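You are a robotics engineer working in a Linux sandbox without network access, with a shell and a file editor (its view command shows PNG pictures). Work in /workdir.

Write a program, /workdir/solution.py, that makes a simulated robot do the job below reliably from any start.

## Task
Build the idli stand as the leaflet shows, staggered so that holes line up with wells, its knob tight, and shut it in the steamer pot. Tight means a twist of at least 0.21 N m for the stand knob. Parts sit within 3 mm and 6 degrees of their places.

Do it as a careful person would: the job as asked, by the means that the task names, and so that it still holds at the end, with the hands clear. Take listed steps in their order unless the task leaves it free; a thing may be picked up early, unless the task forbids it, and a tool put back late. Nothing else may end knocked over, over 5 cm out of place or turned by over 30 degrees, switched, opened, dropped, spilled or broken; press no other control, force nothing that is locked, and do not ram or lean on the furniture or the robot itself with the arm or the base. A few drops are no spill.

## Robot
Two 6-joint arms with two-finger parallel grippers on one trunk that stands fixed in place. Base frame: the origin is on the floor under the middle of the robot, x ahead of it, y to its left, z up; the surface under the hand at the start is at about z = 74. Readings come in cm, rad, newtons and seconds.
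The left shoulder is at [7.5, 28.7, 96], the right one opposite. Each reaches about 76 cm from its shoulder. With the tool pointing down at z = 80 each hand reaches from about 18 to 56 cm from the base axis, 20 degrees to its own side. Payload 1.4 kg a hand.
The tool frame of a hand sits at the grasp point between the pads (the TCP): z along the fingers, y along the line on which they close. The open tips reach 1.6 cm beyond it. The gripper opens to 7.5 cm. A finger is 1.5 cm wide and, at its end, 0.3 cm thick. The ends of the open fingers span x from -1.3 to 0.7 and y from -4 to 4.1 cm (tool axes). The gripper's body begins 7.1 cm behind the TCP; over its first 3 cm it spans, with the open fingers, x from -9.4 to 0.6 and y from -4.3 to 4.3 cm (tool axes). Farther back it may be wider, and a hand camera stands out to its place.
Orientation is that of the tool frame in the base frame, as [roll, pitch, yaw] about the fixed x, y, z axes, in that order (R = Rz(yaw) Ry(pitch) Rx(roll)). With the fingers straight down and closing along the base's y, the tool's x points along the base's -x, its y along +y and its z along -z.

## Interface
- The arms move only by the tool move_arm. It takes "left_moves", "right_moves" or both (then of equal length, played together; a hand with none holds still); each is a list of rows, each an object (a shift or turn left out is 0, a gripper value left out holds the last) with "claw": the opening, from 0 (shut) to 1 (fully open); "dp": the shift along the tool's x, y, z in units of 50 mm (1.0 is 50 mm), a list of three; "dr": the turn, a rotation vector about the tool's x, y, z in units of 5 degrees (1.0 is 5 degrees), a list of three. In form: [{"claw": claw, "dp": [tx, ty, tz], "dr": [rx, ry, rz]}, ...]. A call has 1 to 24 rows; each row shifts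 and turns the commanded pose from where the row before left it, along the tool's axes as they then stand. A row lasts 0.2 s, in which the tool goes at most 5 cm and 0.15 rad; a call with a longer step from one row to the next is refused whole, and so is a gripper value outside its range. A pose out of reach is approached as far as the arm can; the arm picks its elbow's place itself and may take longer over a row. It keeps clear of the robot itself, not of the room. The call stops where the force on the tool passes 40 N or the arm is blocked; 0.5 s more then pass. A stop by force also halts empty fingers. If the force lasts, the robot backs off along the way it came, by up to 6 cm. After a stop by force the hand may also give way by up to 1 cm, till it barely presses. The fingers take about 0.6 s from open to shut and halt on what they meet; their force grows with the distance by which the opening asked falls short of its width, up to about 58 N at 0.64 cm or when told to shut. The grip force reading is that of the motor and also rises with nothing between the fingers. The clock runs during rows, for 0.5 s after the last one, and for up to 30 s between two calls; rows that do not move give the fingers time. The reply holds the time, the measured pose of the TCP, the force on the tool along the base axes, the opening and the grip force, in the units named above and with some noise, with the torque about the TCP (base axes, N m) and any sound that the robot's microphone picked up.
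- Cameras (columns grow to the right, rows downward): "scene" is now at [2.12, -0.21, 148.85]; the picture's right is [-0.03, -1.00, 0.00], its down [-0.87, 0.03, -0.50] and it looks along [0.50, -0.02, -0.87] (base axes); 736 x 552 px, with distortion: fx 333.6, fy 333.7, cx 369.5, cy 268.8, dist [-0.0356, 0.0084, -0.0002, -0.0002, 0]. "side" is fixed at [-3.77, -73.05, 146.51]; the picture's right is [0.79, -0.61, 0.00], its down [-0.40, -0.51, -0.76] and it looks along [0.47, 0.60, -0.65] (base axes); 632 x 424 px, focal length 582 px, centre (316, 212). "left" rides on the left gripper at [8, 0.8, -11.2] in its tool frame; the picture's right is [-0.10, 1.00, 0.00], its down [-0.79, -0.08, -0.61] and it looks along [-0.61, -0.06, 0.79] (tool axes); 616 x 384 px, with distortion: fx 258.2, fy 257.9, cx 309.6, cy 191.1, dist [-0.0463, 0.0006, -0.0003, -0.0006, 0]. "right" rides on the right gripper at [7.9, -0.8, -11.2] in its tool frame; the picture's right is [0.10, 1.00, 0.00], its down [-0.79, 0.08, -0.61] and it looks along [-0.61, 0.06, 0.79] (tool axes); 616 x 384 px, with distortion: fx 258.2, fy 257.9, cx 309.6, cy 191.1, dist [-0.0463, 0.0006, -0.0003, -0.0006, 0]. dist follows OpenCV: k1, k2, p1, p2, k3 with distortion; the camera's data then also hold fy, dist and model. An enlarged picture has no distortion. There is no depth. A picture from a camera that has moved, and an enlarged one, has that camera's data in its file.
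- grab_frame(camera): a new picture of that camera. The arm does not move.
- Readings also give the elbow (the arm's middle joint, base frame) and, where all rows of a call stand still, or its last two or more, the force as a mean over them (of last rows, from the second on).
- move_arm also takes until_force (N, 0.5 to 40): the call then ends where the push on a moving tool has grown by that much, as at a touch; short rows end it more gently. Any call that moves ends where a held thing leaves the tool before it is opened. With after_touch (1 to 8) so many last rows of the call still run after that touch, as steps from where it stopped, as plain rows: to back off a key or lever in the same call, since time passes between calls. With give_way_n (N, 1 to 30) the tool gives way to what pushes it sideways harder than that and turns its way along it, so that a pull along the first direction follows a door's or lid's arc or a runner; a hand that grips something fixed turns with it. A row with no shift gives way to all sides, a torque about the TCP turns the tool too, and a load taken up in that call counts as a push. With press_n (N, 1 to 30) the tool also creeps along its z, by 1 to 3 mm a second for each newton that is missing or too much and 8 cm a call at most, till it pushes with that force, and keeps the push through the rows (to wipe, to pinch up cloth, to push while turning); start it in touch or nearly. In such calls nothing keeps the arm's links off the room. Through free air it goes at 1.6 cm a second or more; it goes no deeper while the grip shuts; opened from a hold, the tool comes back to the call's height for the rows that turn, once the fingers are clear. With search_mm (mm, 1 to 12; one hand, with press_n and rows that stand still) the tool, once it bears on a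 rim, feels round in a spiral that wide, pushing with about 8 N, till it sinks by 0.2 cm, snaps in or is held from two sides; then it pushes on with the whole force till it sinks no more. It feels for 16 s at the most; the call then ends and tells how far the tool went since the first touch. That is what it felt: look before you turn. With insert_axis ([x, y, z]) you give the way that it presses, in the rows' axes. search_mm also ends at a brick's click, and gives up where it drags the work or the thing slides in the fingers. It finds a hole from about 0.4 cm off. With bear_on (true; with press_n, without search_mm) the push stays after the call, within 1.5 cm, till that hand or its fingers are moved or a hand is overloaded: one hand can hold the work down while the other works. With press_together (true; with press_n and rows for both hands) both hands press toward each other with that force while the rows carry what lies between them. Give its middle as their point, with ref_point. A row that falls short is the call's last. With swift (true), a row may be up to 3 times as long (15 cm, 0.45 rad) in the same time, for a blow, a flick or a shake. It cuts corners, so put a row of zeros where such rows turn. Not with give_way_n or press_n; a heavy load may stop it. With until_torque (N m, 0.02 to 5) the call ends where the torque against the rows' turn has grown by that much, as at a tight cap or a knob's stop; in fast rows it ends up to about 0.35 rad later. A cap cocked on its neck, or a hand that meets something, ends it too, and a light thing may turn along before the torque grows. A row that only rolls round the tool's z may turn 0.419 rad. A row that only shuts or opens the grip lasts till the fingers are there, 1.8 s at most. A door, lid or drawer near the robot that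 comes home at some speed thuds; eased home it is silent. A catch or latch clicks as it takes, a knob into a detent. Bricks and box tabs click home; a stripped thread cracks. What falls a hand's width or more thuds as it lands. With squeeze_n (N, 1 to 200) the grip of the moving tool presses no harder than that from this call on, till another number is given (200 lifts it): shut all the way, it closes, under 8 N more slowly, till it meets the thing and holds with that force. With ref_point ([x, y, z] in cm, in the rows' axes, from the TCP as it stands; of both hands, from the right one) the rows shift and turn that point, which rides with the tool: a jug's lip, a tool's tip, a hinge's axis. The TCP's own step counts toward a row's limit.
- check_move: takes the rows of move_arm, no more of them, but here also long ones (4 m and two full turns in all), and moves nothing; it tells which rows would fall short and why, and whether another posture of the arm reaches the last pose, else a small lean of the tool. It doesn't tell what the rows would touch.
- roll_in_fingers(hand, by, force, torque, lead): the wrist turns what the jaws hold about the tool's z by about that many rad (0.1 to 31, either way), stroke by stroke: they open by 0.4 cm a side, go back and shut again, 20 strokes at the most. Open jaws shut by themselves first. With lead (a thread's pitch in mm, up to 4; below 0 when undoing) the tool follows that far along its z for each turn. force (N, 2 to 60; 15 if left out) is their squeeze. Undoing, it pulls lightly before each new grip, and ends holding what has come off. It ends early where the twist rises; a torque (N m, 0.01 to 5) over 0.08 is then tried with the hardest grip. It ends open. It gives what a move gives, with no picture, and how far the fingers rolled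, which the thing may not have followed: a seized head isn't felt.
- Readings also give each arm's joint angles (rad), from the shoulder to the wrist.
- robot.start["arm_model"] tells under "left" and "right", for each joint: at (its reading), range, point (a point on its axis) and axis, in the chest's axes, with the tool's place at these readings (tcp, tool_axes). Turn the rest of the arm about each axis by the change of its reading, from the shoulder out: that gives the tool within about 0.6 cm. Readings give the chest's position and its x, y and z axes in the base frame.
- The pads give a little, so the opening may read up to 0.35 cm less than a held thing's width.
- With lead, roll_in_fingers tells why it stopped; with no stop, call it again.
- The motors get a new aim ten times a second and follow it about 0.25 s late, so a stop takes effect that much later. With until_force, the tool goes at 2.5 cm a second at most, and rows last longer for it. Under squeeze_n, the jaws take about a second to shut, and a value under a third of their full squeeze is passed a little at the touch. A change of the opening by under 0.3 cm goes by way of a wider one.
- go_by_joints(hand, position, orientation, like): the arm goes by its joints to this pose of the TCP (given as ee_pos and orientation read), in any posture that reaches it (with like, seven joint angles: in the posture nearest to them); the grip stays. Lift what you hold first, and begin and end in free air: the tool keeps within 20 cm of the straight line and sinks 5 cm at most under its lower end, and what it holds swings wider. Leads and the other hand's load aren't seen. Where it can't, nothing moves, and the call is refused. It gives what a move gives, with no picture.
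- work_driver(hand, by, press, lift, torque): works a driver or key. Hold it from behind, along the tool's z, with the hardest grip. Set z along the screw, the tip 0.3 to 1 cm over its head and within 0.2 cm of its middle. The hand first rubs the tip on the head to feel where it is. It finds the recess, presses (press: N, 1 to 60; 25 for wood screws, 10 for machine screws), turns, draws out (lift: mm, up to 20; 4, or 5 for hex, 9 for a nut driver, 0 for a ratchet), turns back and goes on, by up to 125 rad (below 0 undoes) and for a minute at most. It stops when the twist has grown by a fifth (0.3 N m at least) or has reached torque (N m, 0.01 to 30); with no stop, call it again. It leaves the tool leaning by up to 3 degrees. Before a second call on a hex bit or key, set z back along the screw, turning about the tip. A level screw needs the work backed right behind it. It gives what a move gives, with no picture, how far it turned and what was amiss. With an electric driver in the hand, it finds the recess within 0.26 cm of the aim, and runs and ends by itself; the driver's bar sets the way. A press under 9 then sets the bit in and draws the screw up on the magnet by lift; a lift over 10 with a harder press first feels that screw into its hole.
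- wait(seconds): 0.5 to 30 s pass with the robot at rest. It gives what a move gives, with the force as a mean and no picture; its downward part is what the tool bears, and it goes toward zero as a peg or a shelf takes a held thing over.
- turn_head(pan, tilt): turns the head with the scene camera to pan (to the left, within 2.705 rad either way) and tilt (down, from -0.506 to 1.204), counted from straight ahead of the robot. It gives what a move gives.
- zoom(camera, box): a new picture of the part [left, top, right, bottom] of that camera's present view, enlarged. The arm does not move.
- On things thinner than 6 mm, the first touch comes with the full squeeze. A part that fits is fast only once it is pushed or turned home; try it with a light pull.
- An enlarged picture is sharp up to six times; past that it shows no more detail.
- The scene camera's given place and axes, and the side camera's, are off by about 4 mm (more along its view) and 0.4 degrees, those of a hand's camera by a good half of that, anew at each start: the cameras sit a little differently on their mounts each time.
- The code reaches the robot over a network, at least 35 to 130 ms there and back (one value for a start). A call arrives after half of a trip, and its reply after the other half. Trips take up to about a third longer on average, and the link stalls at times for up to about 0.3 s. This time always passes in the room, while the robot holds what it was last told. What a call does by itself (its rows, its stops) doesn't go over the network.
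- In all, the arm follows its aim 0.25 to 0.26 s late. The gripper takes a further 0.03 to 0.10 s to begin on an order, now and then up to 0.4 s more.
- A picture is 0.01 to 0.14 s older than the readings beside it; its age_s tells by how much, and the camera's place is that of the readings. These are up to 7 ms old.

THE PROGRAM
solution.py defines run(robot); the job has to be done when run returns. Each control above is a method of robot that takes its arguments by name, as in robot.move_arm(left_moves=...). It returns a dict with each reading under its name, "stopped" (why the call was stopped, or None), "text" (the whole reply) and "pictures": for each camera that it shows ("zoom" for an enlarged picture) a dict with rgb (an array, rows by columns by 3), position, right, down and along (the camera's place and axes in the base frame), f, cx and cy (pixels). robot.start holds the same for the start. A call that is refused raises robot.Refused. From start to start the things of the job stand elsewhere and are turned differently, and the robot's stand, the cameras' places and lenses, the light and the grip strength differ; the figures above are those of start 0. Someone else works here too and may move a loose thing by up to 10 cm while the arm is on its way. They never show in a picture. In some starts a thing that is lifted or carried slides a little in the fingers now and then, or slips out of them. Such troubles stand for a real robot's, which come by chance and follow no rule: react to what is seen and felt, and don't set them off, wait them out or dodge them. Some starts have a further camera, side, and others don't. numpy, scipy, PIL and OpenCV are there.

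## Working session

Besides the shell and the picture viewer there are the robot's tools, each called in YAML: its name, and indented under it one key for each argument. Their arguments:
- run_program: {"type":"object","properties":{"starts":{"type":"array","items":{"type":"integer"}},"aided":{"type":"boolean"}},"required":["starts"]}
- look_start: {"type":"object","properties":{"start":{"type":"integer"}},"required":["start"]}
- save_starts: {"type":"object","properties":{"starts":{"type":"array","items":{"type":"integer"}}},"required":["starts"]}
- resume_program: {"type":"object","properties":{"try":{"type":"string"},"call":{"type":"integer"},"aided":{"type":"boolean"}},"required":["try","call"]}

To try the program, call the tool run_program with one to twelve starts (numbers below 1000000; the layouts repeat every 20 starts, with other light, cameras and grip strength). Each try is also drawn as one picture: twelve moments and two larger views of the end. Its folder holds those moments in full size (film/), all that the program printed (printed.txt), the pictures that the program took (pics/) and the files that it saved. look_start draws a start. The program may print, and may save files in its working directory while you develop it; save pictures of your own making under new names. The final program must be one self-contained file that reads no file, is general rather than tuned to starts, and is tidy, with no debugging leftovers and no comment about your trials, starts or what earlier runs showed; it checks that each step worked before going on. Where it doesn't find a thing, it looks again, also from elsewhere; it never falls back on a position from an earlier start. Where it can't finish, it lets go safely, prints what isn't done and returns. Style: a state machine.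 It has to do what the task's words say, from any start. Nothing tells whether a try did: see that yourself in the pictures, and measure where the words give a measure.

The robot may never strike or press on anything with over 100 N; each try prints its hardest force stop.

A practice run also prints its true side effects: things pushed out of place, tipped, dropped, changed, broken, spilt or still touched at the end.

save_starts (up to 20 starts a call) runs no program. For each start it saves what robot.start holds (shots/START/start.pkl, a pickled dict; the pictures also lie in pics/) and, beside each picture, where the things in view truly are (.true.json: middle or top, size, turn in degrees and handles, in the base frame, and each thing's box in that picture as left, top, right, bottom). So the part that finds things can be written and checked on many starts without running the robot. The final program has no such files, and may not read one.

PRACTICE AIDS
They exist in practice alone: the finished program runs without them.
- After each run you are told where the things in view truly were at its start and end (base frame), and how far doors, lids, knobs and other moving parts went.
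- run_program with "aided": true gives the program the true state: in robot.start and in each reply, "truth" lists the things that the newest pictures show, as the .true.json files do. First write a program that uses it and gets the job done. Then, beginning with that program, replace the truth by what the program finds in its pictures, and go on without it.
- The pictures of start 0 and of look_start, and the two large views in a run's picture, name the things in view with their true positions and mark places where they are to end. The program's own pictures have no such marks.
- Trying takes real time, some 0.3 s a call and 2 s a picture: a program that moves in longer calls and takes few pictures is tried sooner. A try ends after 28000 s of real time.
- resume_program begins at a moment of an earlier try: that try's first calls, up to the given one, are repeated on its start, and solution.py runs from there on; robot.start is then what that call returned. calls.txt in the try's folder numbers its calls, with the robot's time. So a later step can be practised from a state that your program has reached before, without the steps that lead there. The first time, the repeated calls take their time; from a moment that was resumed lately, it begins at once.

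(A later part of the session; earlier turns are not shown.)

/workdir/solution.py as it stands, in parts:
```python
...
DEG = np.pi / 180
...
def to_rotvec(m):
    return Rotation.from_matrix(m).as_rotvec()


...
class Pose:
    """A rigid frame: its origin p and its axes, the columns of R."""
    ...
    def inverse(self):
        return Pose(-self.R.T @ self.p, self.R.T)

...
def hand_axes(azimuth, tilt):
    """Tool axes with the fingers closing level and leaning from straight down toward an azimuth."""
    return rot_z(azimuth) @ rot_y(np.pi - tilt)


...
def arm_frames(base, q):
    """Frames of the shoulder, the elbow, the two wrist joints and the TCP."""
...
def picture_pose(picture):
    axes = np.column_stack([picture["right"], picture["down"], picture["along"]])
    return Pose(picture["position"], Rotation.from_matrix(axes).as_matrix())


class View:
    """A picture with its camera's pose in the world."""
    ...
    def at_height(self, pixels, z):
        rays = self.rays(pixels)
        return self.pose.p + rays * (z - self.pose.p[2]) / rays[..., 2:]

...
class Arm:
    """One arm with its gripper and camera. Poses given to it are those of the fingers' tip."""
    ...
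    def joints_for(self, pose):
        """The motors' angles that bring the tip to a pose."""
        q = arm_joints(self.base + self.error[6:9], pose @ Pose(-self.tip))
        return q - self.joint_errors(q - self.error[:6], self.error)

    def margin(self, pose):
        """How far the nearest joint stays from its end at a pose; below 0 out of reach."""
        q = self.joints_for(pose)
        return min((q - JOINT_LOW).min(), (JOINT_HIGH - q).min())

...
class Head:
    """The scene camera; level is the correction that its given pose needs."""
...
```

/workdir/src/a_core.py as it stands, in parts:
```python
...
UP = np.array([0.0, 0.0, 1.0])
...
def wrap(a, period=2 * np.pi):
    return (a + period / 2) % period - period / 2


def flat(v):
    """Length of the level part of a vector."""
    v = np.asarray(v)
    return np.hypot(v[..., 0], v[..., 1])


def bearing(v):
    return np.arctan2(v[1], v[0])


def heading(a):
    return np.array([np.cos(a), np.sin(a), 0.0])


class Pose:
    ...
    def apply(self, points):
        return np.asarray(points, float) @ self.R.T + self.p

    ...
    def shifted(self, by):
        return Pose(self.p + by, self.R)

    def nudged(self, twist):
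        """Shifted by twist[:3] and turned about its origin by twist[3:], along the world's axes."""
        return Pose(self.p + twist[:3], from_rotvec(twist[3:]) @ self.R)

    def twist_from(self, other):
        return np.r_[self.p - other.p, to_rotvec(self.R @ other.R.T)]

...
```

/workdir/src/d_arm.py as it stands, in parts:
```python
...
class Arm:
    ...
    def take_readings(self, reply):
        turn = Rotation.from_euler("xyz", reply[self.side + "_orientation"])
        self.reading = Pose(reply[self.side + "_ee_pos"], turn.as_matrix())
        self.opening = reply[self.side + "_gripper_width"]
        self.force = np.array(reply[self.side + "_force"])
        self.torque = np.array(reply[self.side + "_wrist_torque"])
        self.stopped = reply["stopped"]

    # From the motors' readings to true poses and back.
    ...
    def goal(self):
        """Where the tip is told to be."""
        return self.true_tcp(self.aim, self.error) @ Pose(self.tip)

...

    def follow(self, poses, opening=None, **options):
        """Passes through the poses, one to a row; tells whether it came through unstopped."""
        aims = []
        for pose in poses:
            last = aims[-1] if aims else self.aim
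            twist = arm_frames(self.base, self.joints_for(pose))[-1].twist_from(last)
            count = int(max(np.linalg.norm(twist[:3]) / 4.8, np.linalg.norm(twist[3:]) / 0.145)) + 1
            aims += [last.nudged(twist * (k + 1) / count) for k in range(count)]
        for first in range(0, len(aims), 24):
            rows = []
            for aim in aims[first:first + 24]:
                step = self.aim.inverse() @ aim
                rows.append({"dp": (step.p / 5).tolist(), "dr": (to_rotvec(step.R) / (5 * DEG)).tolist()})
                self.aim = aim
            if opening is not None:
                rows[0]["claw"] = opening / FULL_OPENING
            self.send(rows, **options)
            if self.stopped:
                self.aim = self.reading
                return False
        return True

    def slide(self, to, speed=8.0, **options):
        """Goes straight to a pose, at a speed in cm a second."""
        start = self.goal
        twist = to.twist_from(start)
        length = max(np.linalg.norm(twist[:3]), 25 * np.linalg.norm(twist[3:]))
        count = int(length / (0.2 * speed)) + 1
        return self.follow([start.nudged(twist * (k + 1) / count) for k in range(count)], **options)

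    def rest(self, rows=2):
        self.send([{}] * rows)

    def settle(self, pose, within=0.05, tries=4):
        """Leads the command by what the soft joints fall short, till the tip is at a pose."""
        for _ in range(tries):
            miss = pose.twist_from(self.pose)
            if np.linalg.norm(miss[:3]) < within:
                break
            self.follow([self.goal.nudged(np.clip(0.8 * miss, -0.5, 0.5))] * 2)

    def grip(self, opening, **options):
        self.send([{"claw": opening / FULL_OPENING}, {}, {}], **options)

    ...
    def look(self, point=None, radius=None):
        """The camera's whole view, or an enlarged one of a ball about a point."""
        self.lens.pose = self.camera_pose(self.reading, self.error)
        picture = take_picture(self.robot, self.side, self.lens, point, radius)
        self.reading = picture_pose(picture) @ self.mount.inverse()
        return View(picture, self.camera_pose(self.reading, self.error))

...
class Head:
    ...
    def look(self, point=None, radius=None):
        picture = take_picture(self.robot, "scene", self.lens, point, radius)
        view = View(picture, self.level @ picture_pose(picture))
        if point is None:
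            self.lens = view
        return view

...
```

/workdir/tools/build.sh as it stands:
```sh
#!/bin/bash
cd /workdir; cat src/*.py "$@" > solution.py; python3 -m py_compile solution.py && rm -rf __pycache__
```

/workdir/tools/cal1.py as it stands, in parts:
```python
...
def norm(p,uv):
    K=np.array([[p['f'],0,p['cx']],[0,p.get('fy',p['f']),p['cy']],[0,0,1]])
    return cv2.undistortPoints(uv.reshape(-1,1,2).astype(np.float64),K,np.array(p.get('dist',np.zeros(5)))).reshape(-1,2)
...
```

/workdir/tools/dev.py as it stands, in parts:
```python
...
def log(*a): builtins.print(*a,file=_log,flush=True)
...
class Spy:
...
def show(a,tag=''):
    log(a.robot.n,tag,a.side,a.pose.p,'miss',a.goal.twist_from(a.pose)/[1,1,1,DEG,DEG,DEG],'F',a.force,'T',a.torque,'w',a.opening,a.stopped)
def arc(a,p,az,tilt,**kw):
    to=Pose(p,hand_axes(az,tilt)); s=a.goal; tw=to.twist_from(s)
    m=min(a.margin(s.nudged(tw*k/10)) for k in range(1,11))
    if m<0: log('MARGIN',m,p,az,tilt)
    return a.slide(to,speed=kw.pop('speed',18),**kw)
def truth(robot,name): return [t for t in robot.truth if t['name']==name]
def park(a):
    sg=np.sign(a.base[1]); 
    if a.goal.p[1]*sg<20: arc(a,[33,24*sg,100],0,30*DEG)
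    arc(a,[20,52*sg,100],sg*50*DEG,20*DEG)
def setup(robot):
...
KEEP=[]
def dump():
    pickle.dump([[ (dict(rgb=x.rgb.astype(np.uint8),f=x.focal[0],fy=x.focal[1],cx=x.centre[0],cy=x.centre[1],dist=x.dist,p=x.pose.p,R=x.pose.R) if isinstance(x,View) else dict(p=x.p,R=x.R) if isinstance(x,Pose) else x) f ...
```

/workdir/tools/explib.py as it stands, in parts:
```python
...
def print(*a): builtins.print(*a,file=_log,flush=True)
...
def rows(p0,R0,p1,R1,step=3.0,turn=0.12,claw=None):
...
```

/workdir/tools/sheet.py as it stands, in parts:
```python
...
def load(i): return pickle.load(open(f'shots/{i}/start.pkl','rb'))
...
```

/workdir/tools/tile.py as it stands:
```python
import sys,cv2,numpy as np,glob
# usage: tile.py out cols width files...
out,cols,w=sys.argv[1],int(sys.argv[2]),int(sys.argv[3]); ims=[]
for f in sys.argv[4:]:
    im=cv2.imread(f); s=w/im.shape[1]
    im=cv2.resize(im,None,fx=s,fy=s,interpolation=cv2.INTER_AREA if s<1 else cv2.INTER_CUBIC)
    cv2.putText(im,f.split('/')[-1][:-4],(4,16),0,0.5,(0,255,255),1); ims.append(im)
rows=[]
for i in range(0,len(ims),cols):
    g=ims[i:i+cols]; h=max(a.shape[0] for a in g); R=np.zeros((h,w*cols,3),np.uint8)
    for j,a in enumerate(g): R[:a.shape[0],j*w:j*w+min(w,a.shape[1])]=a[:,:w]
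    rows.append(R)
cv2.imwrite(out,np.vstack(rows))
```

View /workdir/v/a.png

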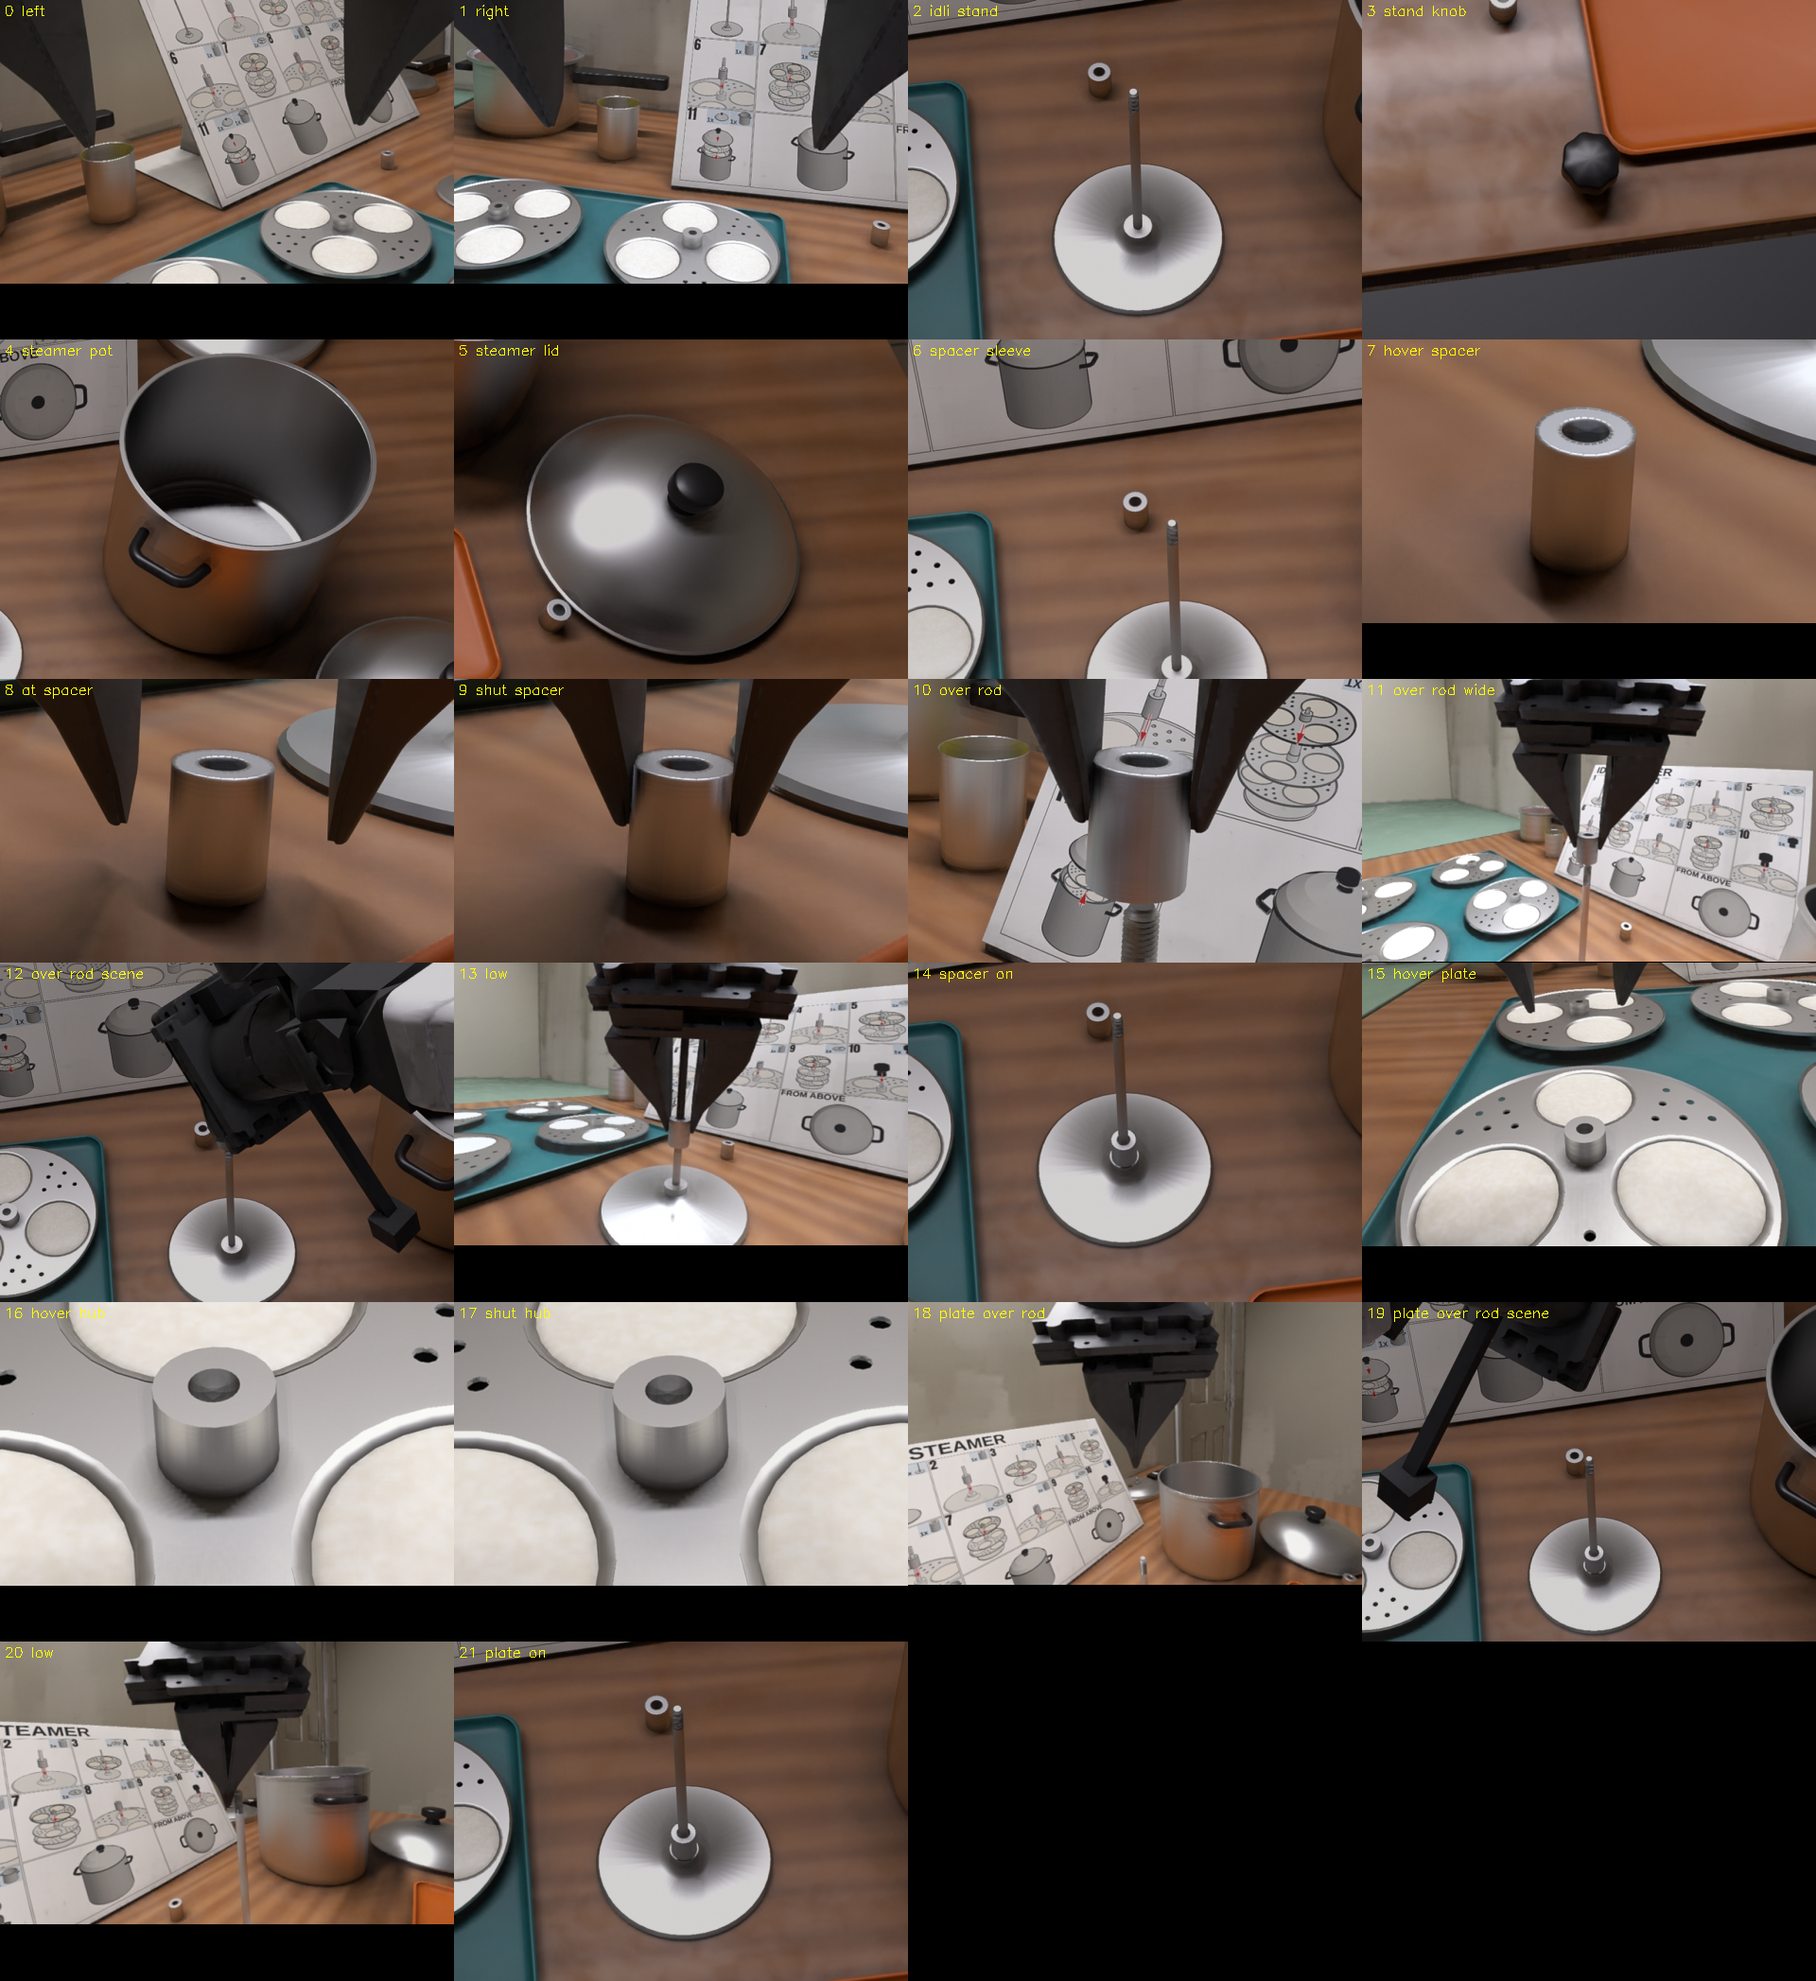

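```bash
cd /workdir && python3 tools/tile.py v/a.png 2 900 shots/15/pics/000_scene.png $(ls shots/15/pics/000_side.png shots/8/pics/000_side.png shots/4/pics/000_side.png 2>/dev/null | head -1) runs/007_start4/film/10_35s.png runs/007_start4/film/11_36s.png
```

```text
(no output)
```

View /workdir/v/a.png

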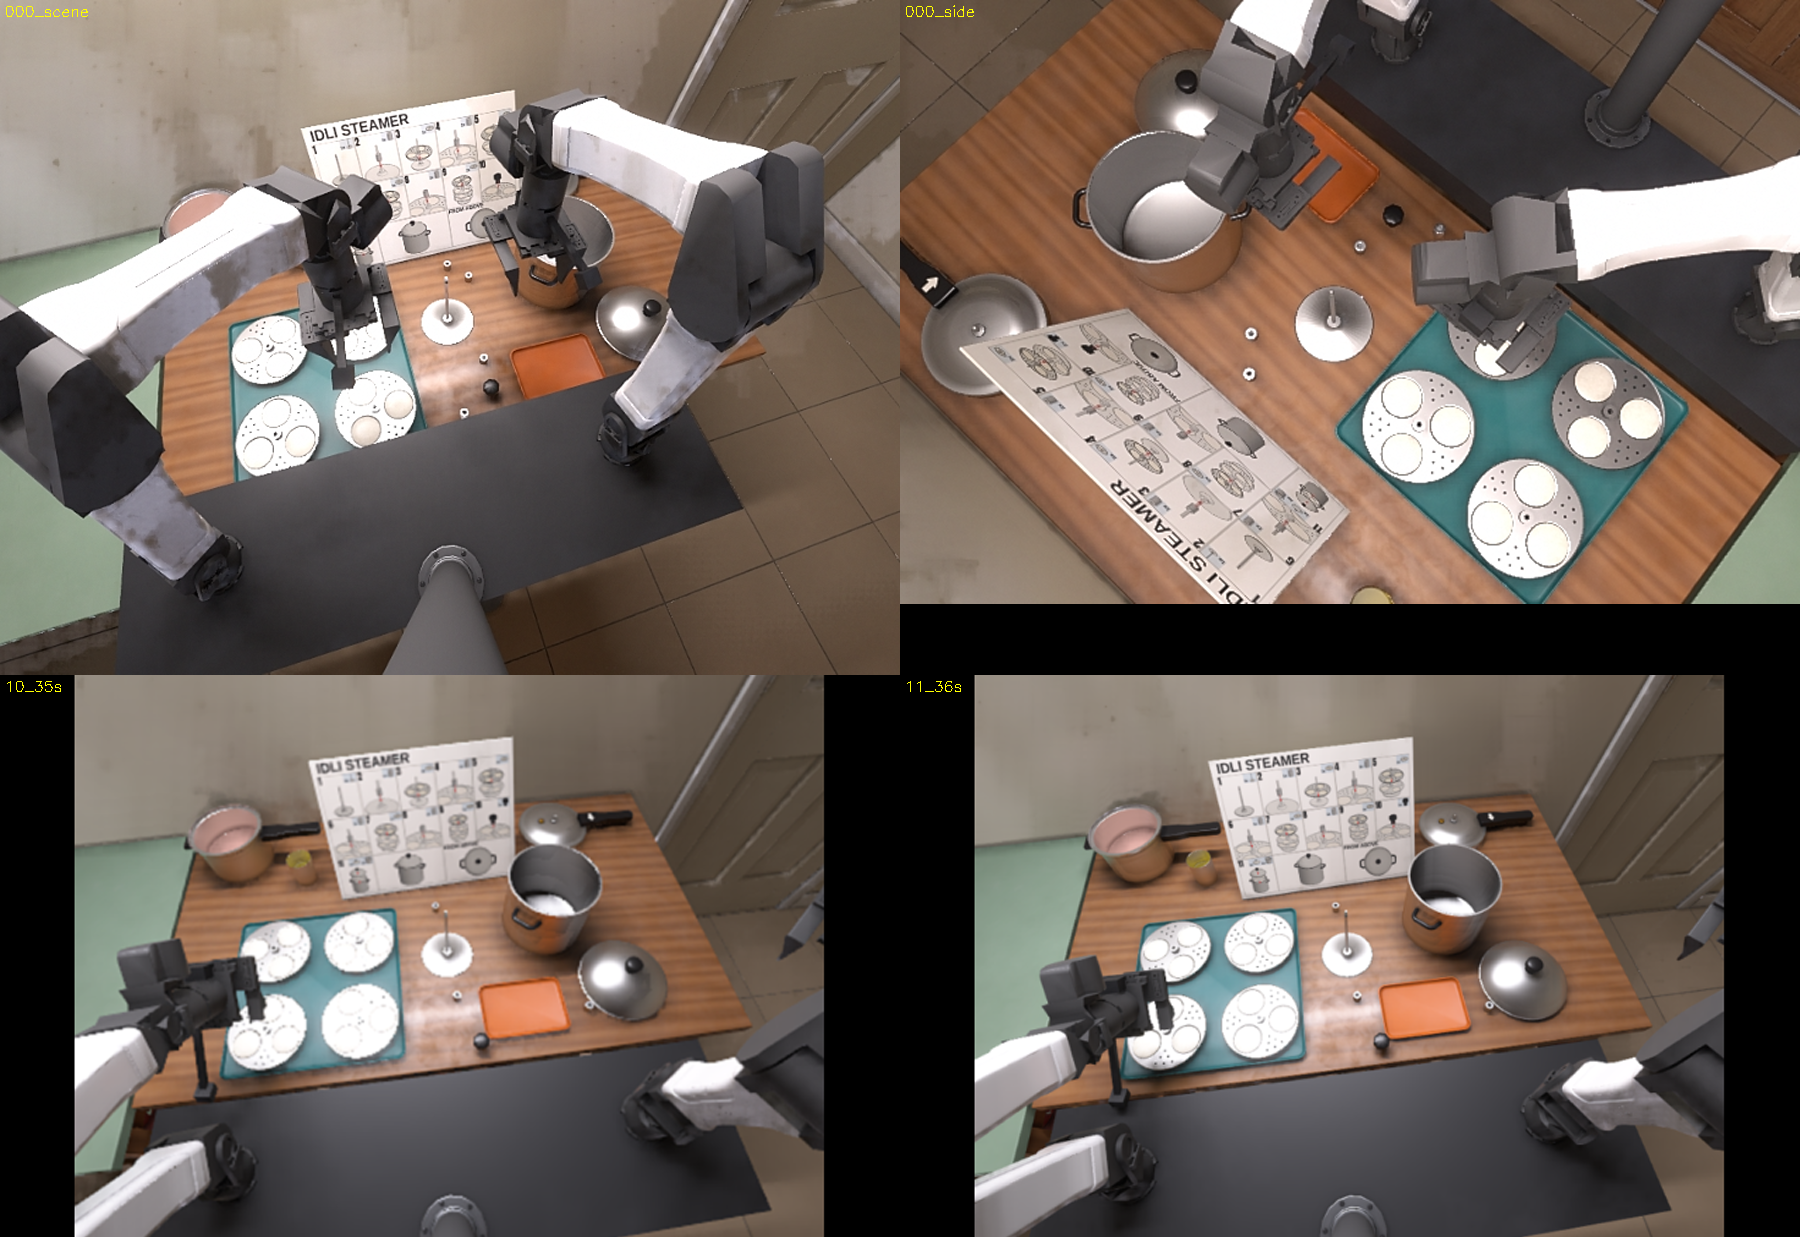

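```bash
cd /workdir && cat > tools/e6.py <<'E'
def run(robot):
    try: go(robot)
    finally: dump()
def rows_for(a,poses):
    aim=a.aim; rows=[]
    for p in poses:
        n=arm_frames(a.base,a.joints_for(p))[-1]; st=aim.inverse()@n; aim=n; rows.append({"dp": (st.p / 5).tolist(), "dr": (to_rotvec(st.R) / (5 * DEG)).tolist()})
    return rows
def go(robot):
    robot=Spy(robot); L,R=Arm(robot,'left'),Arm(robot,'right'); H=Head(robot); park(L); park(R)
    a=R; a.error[:]=0; arc(a,[33,-20,100],0,10*DEG); rng=np.random.default_rng(0); res=[]
    while len(res)<500:
        p=np.array([rng.uniform(17,30),rng.uniform(-45,8),rng.uniform(74.6,95)]); az=rng.uniform(-110,150)*DEG; t=rng.uniform(-30,50)*DEG
        q=Pose(p,hand_axes(az,t)); s=Pose([p[0]+14,p[1],p[2]],q.R)
        if a.margin(q)<0.05 or a.margin(s)<0.05: continue
        r=robot.check_move(right_moves=rows_for(a,[s,q])); res.append((p,az,t,r['text']))
    pickle.dump(res,open('chk.pkl','wb'))
E
tools/build.sh tools/dev.py tools/e6.py; python3 - <<'E'
import sys,pickle,numpy as np
src=open('/workdir/solution.py').read().split('import pickle, builtins')[0]; exec(src)
s=pickle.load(open('/workdir/shots/15/start.pkl','rb'))
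sc=View(s['pictures']['scene'],picture_pose(s['pictures']['scene'])); sd=View(s['pictures']['side'],picture_pose(s['pictures']['side']))
k=736/900; 
for z in (84,86,88,89,90,92):
    print(z,sc.at_height(np.array([[200,493],[600,381],[742,508],[452,572]])*k,z).round(1)[:,:2].tolist(), sd.at_height((np.array([[1500,243],[1780,450],[1617,118]])-[900,0])*632/900,z).round(1)[:,:2].tolist())
E
```

```text
84 [[16.5, 33.8], [16.8, -32.2], [-7.6, -44.4], [-3.5, -0.3]] [[18.5, -0.8], [17.0, 42.0], [-6.5, -0.0]]
86 [[16.1, 32.7], [16.3, -31.2], [-7.3, -43.0], [-3.3, -0.4]] [[19.3, -0.6], [17.8, 41.3], [-5.2, 0.1]]
88 [[15.6, 31.6], [15.8, -30.3], [-7.0, -41.7], [-3.1, -0.4]] [[20.1, -0.4], [18.6, 40.6], [-3.9, 0.3]]
89 [[15.4, 31.1], [15.6, -29.8], [-6.9, -41.1], [-3.1, -0.4]] [[20.5, -0.3], [19.1, 40.3], [-3.3, 0.4]]
90 [[15.1, 30.5], [15.4, -29.4], [-6.7, -40.4], [-3.0, -0.5]] [[20.9, -0.2], [19.5, 39.9], [-2.6, 0.5]]
92 [[14.7, 29.4], [14.9, -28.4], [-6.4, -39.1], [-2.8, -0.5]] [[21.7, -0.1], [20.3, 39.2], [-1.3, 0.6]]
```

run_program:
  starts: [4]
  aided: true

```text
start 4: the program ran to its end; ended at 57 s after 505 calls; force stops 0; side effects: none; picture: runs/008_start4/film.png
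truly, at the start (base frame, cm): idli stand middle [44.1, -4.9, 82.1], turned -89.0 degrees; spacer sleeve middle [56.1, -3.7, 75.0], turned -36.0 degrees; idli plate middle [31.0, 31.9, 75.5], turned -90.0 degrees; spacer sleeve middle [33.6, -5.7, 75.0], turned 133.0 degrees; idli plate middle [31.0, 13.8, 75.5], turned -65.0 degrees; spacer sleeve middle [27.9, -31.3, 75.0], turned -114.0 degrees; idli plate middle [49.1, 31.9, 75.5], turned -130.0 degrees; idli plate middle [49.1, 13.8, 75.5], turned -80.0 degrees; steamer pot middle [49.7, -27.0, 81.8], turned -45.0 degrees; steamer lid middle [33.2, -40.5, 77.8], turned -90.0 degrees; stand knob middle [23.4, -8.9, 75.6], turned 53.0 degrees; orange tray middle [29.7, -18.5, 74.5], turned -90.0 degrees; teal tray middle [40.1, 22.9, 74.5], turned -90.0 degrees; leaflet middle [72.4, -2.6, 87.3], turned -87.0 degrees
truly, at the end (base frame, cm): idli stand middle [44.1, -4.9, 82.1], turned -89.0 degrees; spacer sleeve middle [56.1, -3.7, 75.0], turned -36.0 degrees; idli plate middle [31.0, 31.9, 75.5], turned -90.0 degrees; spacer sleeve middle [33.6, -5.7, 75.0], turned 133.0 degrees; idli plate middle [31.0, 13.8, 75.5], turned -65.0 degrees; spacer sleeve middle [27.9, -31.3, 75.0], turned -114.0 degrees; idli plate middle [49.1, 31.9, 75.5], turned -130.0 degrees; idli plate middle [49.1, 13.8, 75.5], turned -80.0 degrees; steamer pot middle [49.7, -27.0, 81.8], turned -45.0 degrees; steamer lid middle [33.2, -40.5, 77.8], turned -90.0 degrees; stand knob middle [23.4, -8.9, 75.6], turned 53.0 degrees; orange tray middle [29.7, -18.5, 74.5], turned -90.0 degrees; teal tray middle [40.1, 22.9, 74.5], turned -90.0 degrees
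```

```bash
cd /workdir && cat > tools/lib.py <<'E'
import sys,pickle,glob,json,numpy as np
exec(''.join(open(f).read() for f in sorted(glob.glob('/workdir/src/*.py'))))
np.set_printoptions(precision=2,suppress=True,linewidth=200)
E
python3 - <<'E'
exec(open('/workdir/tools/lib.py').read())
res=pickle.load(open('runs/008_start4/chk.pkl','rb'))
import re,collections
print(collections.Counter(re.sub(r'[\d.]+','#',r[3])[:110] for r in res).most_common(6))
# hand model rel. to tip A
def box(x0,x1,y0,y1,z0,z1): return np.array(list(itertools.product((x0,x1),(y0,y1),(z0,z1))),float)
parts={'tips':box(-1.2,0,-4.1,4.1,-0.2,0),'body':box(-10.1,0,-4.3,4.3,-11.7,-8.7),'cam':box(6.9,8.9,-1.8,0.2,-14.6,-12.6)}
rows=[]
for p,az,t,txt in res:
    if 'joint' in txt.split(';')[0] : continue
    bad='body' in txt; q=Pose(p,hand_axes(az,t)); d={}
    for k,v in parts.items():
        w=q.apply(v); dx=np.maximum(w[:,0]-15.5,0); dz=np.maximum(w[:,2]-89,0); d[k]=np.hypot(dx,dz).min()
    k=min(d,key=d.get); rows.append((k,d[k],bad,p,az/DEG,t/DEG,txt))
for k in parts:
    r=sorted([x for x in rows if x[0]==k],key=lambda x:x[1]); print(k,' '.join(f"{x[1]:.1f}{'X' if x[2] else '.'}" for x in r if x[1]>0.01))
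for x in rows:
    if x[2] and x[1]>3.5: print(x[:6],x[6][:100])
E
```

```text
[('every row is in reach', 397), ("right hand would fall short: row # (row #: the arm would meet the robot's body; short by # cm and # rad; no cl", 103)]
tips 0.0. 0.1X 0.1X 0.2X 0.2. 0.3. 0.5X 0.5X 0.5. 0.5. 0.6. 0.8. 0.8. 0.8. 0.8. 0.8. 0.9. 1.0. 1.0X 1.2. 1.3. 1.3. 1.3X 1.4. 1.4. 1.4. 1.4. 1.5. 1.6. 1.6. 1.6. 1.6. 1.7. 1.7. 1.8. 1.8X 1.8. 1.8. 1.9. 1.9. 2.1. 2.1. 2.2X 2.3. 2.3. 2.4. 2.4. 2.4. 2.4. 2.4. 2.4. 2.5. 2.5. 2.5. 2.5. 2.7. 2.8. 2.8. 2.8. 2.9. 2.9. 2.9. 2.9. 2.9. 2.9. 3.0. 3.0. 3.0. 3.1. 3.2. 3.2. 3.2. 3.2X 3.2. 3.3. 3.3. 3.3. 3.3. 3.3. 3.4X 3.4. 3.5. 3.6X 3.6. 3.6. 3.6. 3.8. 3.8. 3.8. 3.9. 3.9. 4.0. 4.0X 4.1. 4.1. 4.1. 4.3. 4.3. 4.4. 4.4. 4.4. 4.5. 4.6. 4.7. 4.7. 4.8. 4.8. 4.8. 4.8. 4.9. 4.9. 4.9. 4.9. 5.1. 5.1. 5.1. 5.1. 5.2. 5.3. 5.4. 5.4. 5.4. 5.4. 5.4. 5.5. 5.5. 5.5. 5.5. 5.5. 5.6. 5.6. 5.6. 5.6. 5.7. 5.7. 5.8. 5.9. 5.9. 5.9. 5.9. 5.9. 6.0. 6.0. 6.1. 6.2. 6.2. 6.3. 6.3. 6.4. 6.4. 6.4. 6.5X 6.5. 6.5. 6.5. 6.6. 6.7. 6.8. 6.8. 6.9. 6.9. 7.0. 7.1. 7.1. 7.1. 7.1. 7.2. 7.2. 7.3. 7.3. 7.4. 7.4. 7.5. 7.6. 7.8. 7.9. 7.9. 8.1. 8.1. 8.1. 8.1. 8.2. 8.2. 8.2. 8.3. 8.3. 8.4. 8.4. 8.4. 8.4. 8.4. 8.5. 8.5. 8.6. 8.7. 8.7. 8.8. 8.9. 8.9. 8.9. 8.9. 9.0. 9.0. 9.1. 9.1. 9.2. 9.2. 9.4. 9.4. 9.5. 9.6. 9.6. 9.7. 9.9. 9.9. 10.0. 10.2. 10.3. 10.4. 10.5. 10.6. 10.7. 10.8. 10.8. 10.9. 10.9. 11.0. 11.0. 11.1. 11.3. 11.9. 12.5.
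body 0.0X 0.1X 0.1X 0.2X 0.3X 0.4X 0.4X 0.5X 0.5X 0.7. 1.0X 1.1X 1.3X 1.4. 1.4. 1.6. 1.7. 1.7. 1.9X 2.7. 2.8. 2.8. 2.9. 2.9. 3.0. 3.1. 3.2. 3.3. 3.4. 3.4. 3.8. 4.2. 4.2. 4.2. 4.5. 4.6. 4.9. 4.9. 5.1. 5.3. 5.3. 5.3. 5.7. 6.0. 6.1. 6.2. 6.5. 6.7. 6.8. 6.8. 6.9. 7.0. 7.0. 7.1. 7.6. 7.9. 7.9. 8.2. 8.7. 8.7. 8.8. 9.0. 9.4. 10.0. 10.1.
cam 0.1. 0.1. 0.2. 0.2. 0.2. 0.3. 0.3. 0.4. 0.4. 0.4. 0.5X 0.7. 0.8. 1.2. 1.3. 1.3X 1.4. 1.5. 1.5. 1.7. 1.8. 1.8. 1.8. 2.1. 2.2. 2.2. 2.2. 2.3. 2.3. 2.6. 2.7. 3.0. 3.0. 3.0. 3.1. 3.1X 3.2. 3.2. 3.3. 3.4. 3.5. 3.6. 3.6X 3.6. 3.6. 3.6. 3.6. 3.9. 3.9. 3.9X 4.0. 4.0. 4.0. 4.1. 4.2. 4.2. 4.2. 4.2. 4.2. 4.3. 4.3. 4.4. 4.4. 4.7. 4.7. 4.8X 4.9. 4.9. 5.0. 5.1. 5.2. 5.2. 5.4. 5.4. 5.5. 5.6. 6.1. 6.1. 6.2. 6.3. 6.3. 6.5. 6.6. 6.7. 7.0. 7.1. 7.1. 7.2. 7.4. 7.5. 7.5. 7.5. 7.6. 7.6. 8.2. 8.2. 8.8. 9.0. 9.1. 9.4. 9.7. 10.0. 10.1. 10.2. 10.3. 10.3. 10.5. 10.6. 11.2.
('tips', np.float64(3.5557058077061554), True, array([ 19.22, -24.24,  89.96]), 4.199522283159681, 17.070408754337187) right hand would fall short: row 2 (row 2: the arm would meet the robot's body; short by 3.6 cm and 
('tips', np.float64(6.453747837851636), True, array([ 21.35, -23.5 ,  92.33]), 3.9593099578632125, 40.64624011967982) right hand would fall short: row 2 (row 2: the arm would meet the robot's body; short by 6.7 cm and 
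('cam', np.float64(4.8083567503042275), True, array([ 21.38, -26.93,  91.42]), 8.117747160345374, 45.8682802187781) right hand would fall short: row 2 (row 2: the arm would meet the robot's body; short by 8.1 cm and 
('cam', np.float64(3.5643116913784354), True, array([ 24.86, -36.48,  86.27]), -20.583247665123892, 30.684082177448953) right hand would fall short: row 2 (row 2: the arm would meet the robot's body; short by 1.9 cm and 
('tips', np.float64(4.017969082016211), True, array([ 19.8 , -35.95,  91.99]), -23.284040311582075, 34.46542264852167) right hand would fall short: row 2 (row 2: the arm would meet the robot's body; short by 7.1 cm and 
('cam', np.float64(3.904872767520928), True, array([ 24.15, -23.72,  88.93]), 5.417105204745042, 39.819429402115986) right hand would fall short: row 2 (row 2: the arm would meet the robot's body; short by 3.9 cm and 
```

```bash
cd /workdir
python3 - <<'E'
import re
s=open('src/d_arm.py').read()
s=s.replace('''        self.stopped = reply["stopped"]
''','''        self.stopped = reply["stopped"] or ("out of reach" if "out of reach" in reply["text"] else None)
''')
s=s.replace('''    def follow(self, poses, opening=None, **options):
        """Passes through the poses, one to a row; tells whether it came through unstopped."""
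        aims = []
        for pose in poses:
            last = aims[-1] if aims else self.aim
            twist = arm_frames(self.base, self.joints_for(pose))[-1].twist_from(last)
            count = int(max(np.linalg.norm(twist[:3]) / 4.8, np.linalg.norm(twist[3:]) / 0.145)) + 1
            aims += [last.nudged(twist * (k + 1) / count) for k in range(count)]
        for first in range(0, len(aims), 24):
            rows = []
            for aim in aims[first:first + 24]:
                step = self.aim.inverse() @ aim
                rows.append({"dp": (step.p / 5).tolist(), "dr": (to_rotvec(step.R) / (5 * DEG)).tolist()})
                self.aim = aim
            if opening is not None:
''','''    def aim_for(self, pose):
        return arm_frames(self.base, self.joints_for(pose))[-1]

    def rows_through(self, aims):
        steps = [last.inverse() @ aim for last, aim in zip([self.aim] + aims, aims)]
        return [{"dp": (step.p / 5).tolist(), "dr": (to_rotvec(step.R) / (5 * DEG)).tolist()} for step in steps]

    def allows(self, poses):
        """Asks the robot whether the arm can pass through the poses."""
        rows = self.rows_through([self.aim_for(pose) for pose in poses])
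        return "fall short" not in self.robot.check_move(**{self.side + "_moves": rows})["text"]

    def follow(self, poses, opening=None, **options):
        """Passes through the poses, one to a row; tells whether it came through unstopped."""
        aims = []
        for pose in poses:
            last = aims[-1] if aims else self.aim
            twist = self.aim_for(pose).twist_from(last)
            count = int(max(np.linalg.norm(twist[:3]) / 4.8, np.linalg.norm(twist[3:]) / 0.145)) + 1
            aims += [last.nudged(twist * (k + 1) / count) for k in range(count)]
        for first in range(0, len(aims), 24):
            rows = self.rows_through(aims[first:first + 24])
            self.aim = aims[first:first + 24][-1]
            if opening is not None:
''')
open('src/d_arm.py','w').write(s)
E
cat > tools/e7.py <<'E'
def run(robot):
    try: go(robot)
    finally: dump()
def cyl(a,p,az,tilt,speed=15,**kw):
    s=a.goal; d0=s.p-a.base; d1=np.array(p)-a.base; az0=bearing(s.R[:,1])-np.pi/2; t0=np.arctan2(s.R[:,2]@heading(az0),-s.R[2,2])
    u=np.array([flat(d0),bearing(d0),s.p[2],wrap(az0-bearing(d0)),t0]); v=np.array([flat(d1),bearing(d1),p[2],wrap(az-bearing(d1)),tilt])
    n=int(np.linalg.norm((v-u)*[1,40,1,15,20])/(0.2*speed))+1; P=[]
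    for k in range(1,n+1):
        w=u+(v-u)*k/n; P.append(Pose(np.r_[(a.base+w[0]*heading(w[1]))[:2],w[2]],hand_axes(w[1]+w[3],w[4])))
    m=min(a.margin(q) for q in P)
    if m<0.02: log('MARGIN',m,p,az,tilt)
    return a.follow(P,**kw)
def grasp(p,az,t): return Pose(np.array(p)-0.55*(np.cos(t)-np.sin(t))*heading(az),hand_axes(az,t))
def go(robot):
    robot,L,R,H,T=setup(robot)
    get=lambda n:[np.array(t['centre']) for t in T if t['name']==n]
    def now(n,near=None):
        H.look(); r=truth(robot,n)
        if near is not None: r=sorted(r,key=lambda t:np.linalg.norm(np.array(t['centre'])-near))[:1]
        return r
    def brief(r): return [(t['centre'],t['yaw'],t['tilt'],t['foot_top_z']) for t in r]
    def pick(a,p,daz,t,w,sq,tag):
        az=bearing(np.array(p)-a.base)+daz*DEG; g=grasp(p,az,t); cyl(a,[*g.p[:2],94],az,t,opening=w); a.slide(g.shifted(2.5*UP),12); a.settle(g.shifted(2.5*UP)); a.slide(a.goal.shifted(-2.5*UP),4); a.settle(g); show(a,tag+' at'); KEEP.append((tag+' at',a.look(p,3),a.pose))
        a.grip(0,squeeze_n=sq); show(a,tag+' shut'); a.slide(a.goal.shifted(2*UP),4); show(a,tag+' up2'); a.slide(a.goal.shifted((94-a.goal.p[2])*UP),10); a.rest(); show(a,tag+' up'); KEEP.append((tag+' held',a.look(a.pose.p,9 if 'plate' in tag or 'lid' in tag else 3),a.pose)); return az
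    def leave(a,w):
        a.grip(w); show(a,'open'); a.slide(a.goal.shifted(max(3,96-a.goal.p[2])*UP),10)
    S=get('idli stand')[0]; S[2]=74; lid=get('steamer lid')[0]; pot=get('steamer pot')[0]
    # lid aside
    t=20*DEG; pick(R,[lid[0],lid[1],80.0],0,t,5.5,40,'lid'); log(brief(now('steamer lid')))
    lid2=np.array([50,-50.5,80.0]); az=bearing(lid2-R.base); g=grasp(lid2,az,t); R.slide(R.goal.shifted(-8*UP)); cyl(R,[g.p[0]-8,g.p[1]-2,86],az,t); cyl(R,[*g.p[:2],86],az,t); R.settle(Pose([*g.p[:2],86],g.R)); R.slide(R.goal.shifted(-6.1*UP),4); show(R,'lid down'); leave(R,5.5); park(R)
    log(brief(now('steamer lid')),brief(now('spacer sleeve'))); KEEP.append(('lid aside',H.look()))
    sp=sorted([np.array(t['centre']) for t in truth(robot,'spacer sleeve')],key=lambda p:-p[0]*0.3-p[1]); pls=sorted([(np.array(t['centre']),t['yaw']) for t in truth(robot,'idli plate')],key=lambda p:-p[0][0]+p[0][1]*0.1)
    seat=75.6; yaw0=None
    def thread(a,name,az,t,below,tag):
        g=grasp([S[0],S[1],91.0+below],az,t); cyl(a,g.p+1.5*UP,az,t); a.settle(g)
        h=now(name,g.p); log(tag,'over',brief(h))
        if h and h[0]['centre'][2]>88: g=g.shifted(np.r_[S[:2]-h[0]['centre'][:2],0]); a.settle(g)
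        KEEP.append((tag+' over',H.look(g.p-4*UP,11),a.pose))
        zlow=max(seat+below+0.05,90.3-7.8/np.cos(t)+0.5); a.slide(a.goal.shifted(-2.5*UP),2); show(a,tag+' in'); a.slide(a.goal.shifted((zlow-a.pose.p[2])*UP),4); show(a,tag+' low %.1f'%(zlow-seat-below))
        a.grip(a.opening+1.2); show(a,'open'); a.slide(a.goal.shifted((95-a.goal.p[2])*UP),8); park(a)
        h=now(name,S+[0,0,seat-73]); log(tag,'on',brief(h),brief(truth(robot,'idli stand'))); S[:2]=truth(robot,'idli stand')[0]['centre'][:2]; KEEP.append((tag+' on',H.look(S+10*UP,11))); return h[0]
    for k in range(4):
        if k<len(sp):
            p=sp[k]; t=(45 if flat(p-R.base)>34 else 5)*DEG; pick(R,[p[0],p[1],p[2]-0.2],0 if t>0.3 else 20,t,3.0,25,'spacer%d'%k)
            h=thread(R,'spacer sleeve',bearing(S-R.base),t,0.8,'spacer%d'%k); seat=h['foot_top_z'][1]
        p,yaw=pls[k]; t=(45 if k<2 else 25)*DEG; az=pick(L,[p[0],p[1],75.8],0 if k<3 else -30,t,3.2,40,'plate%d'%k)
        az1=bearing(S-L.base)
        if yaw0 is None: yaw0=yaw*DEG+az1-az
        az1+=wrap(yaw0+k*60*DEG-(yaw*DEG+az1-az),120*DEG); log('daz',(az1-bearing(S-L.base))/DEG)
        h=thread(L,'idli plate',az1,t,0.5 ,'plate%d'%k); seat=h['foot_top_z'][1]
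    pickle.dump((L.error,R.error,L.aim.p,L.aim.R,R.aim.p,R.aim.R,H.level.p,H.level.R,S,robot.n),open('state.pkl','wb'))
E
tools/build.sh tools/dev.py tools/e7.py
```

```text
(no output)
```

run_program:
  starts: [4]
  aided: true

```text
start 4: the program ran to its end; ended at 451 s after 362 calls; force stops 0; side effects: none; picture: runs/009_start4/film.png
truly, at the start (base frame, cm): idli stand middle [44.1, -4.9, 82.1], turned -89.0 degrees; spacer sleeve middle [56.1, -3.7, 75.0], turned -36.0 degrees; idli plate middle [31.0, 31.9, 75.5], turned -90.0 degrees; spacer sleeve middle [33.6, -5.7, 75.0], turned 133.0 degrees; idli plate middle [31.0, 13.8, 75.5], turned -65.0 degrees; spacer sleeve middle [27.9, -31.3, 75.0], turned -114.0 degrees; idli plate middle [49.1, 31.9, 75.5], turned -130.0 degrees; idli plate middle [49.1, 13.8, 75.5], turned -80.0 degrees; steamer pot middle [49.7, -27.0, 81.8], turned -45.0 degrees; steamer lid middle [33.2, -40.5, 77.8], turned -90.0 degrees; stand knob middle [23.4, -8.9, 75.6], turned 53.0 degrees; orange tray middle [29.7, -18.5, 74.5], turned -90.0 degrees; teal tray middle [40.1, 22.9, 74.5], turned -90.0 degrees; leaflet middle [72.4, -2.6, 87.3], turned -87.0 degrees
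truly, at the end (base frame, cm): idli stand middle [50.0, -19.4, 82.5], turned -93.0 degrees; spacer sleeve middle [56.1, -3.7, 75.0], turned -36.0 degrees; idli plate middle [30.1, 32.4, 75.5], turned -85.0 degrees; spacer sleeve middle [38.9, -19.5, 74.7], turned 80.0 degrees; idli plate middle [30.9, 14.5, 75.5], turned -65.0 degrees; spacer sleeve middle [48.2, -20.0, 90.4], turned 176.0 degrees; idli plate middle [49.8, -19.0, 89.3], turned -163.0 degrees; spacer sleeve middle [51.3, -19.8, 90.6], turned 60.0 degrees; idli plate middle [49.8, -19.1, 88.0], turned -124.0 degrees; steamer pot middle [54.8, -33.5, 81.8], turned -48.0 degrees; steamer lid middle [50.1, -50.4, 77.8], turned -94.0 degrees; stand knob middle [23.4, -8.9, 75.6], turned 53.0 degrees; teal tray middle [40.1, 22.9, 74.5], turned -90.0 degrees; orange tray middle [29.7, -18.5, 74.5], turned -90.0 degrees
```

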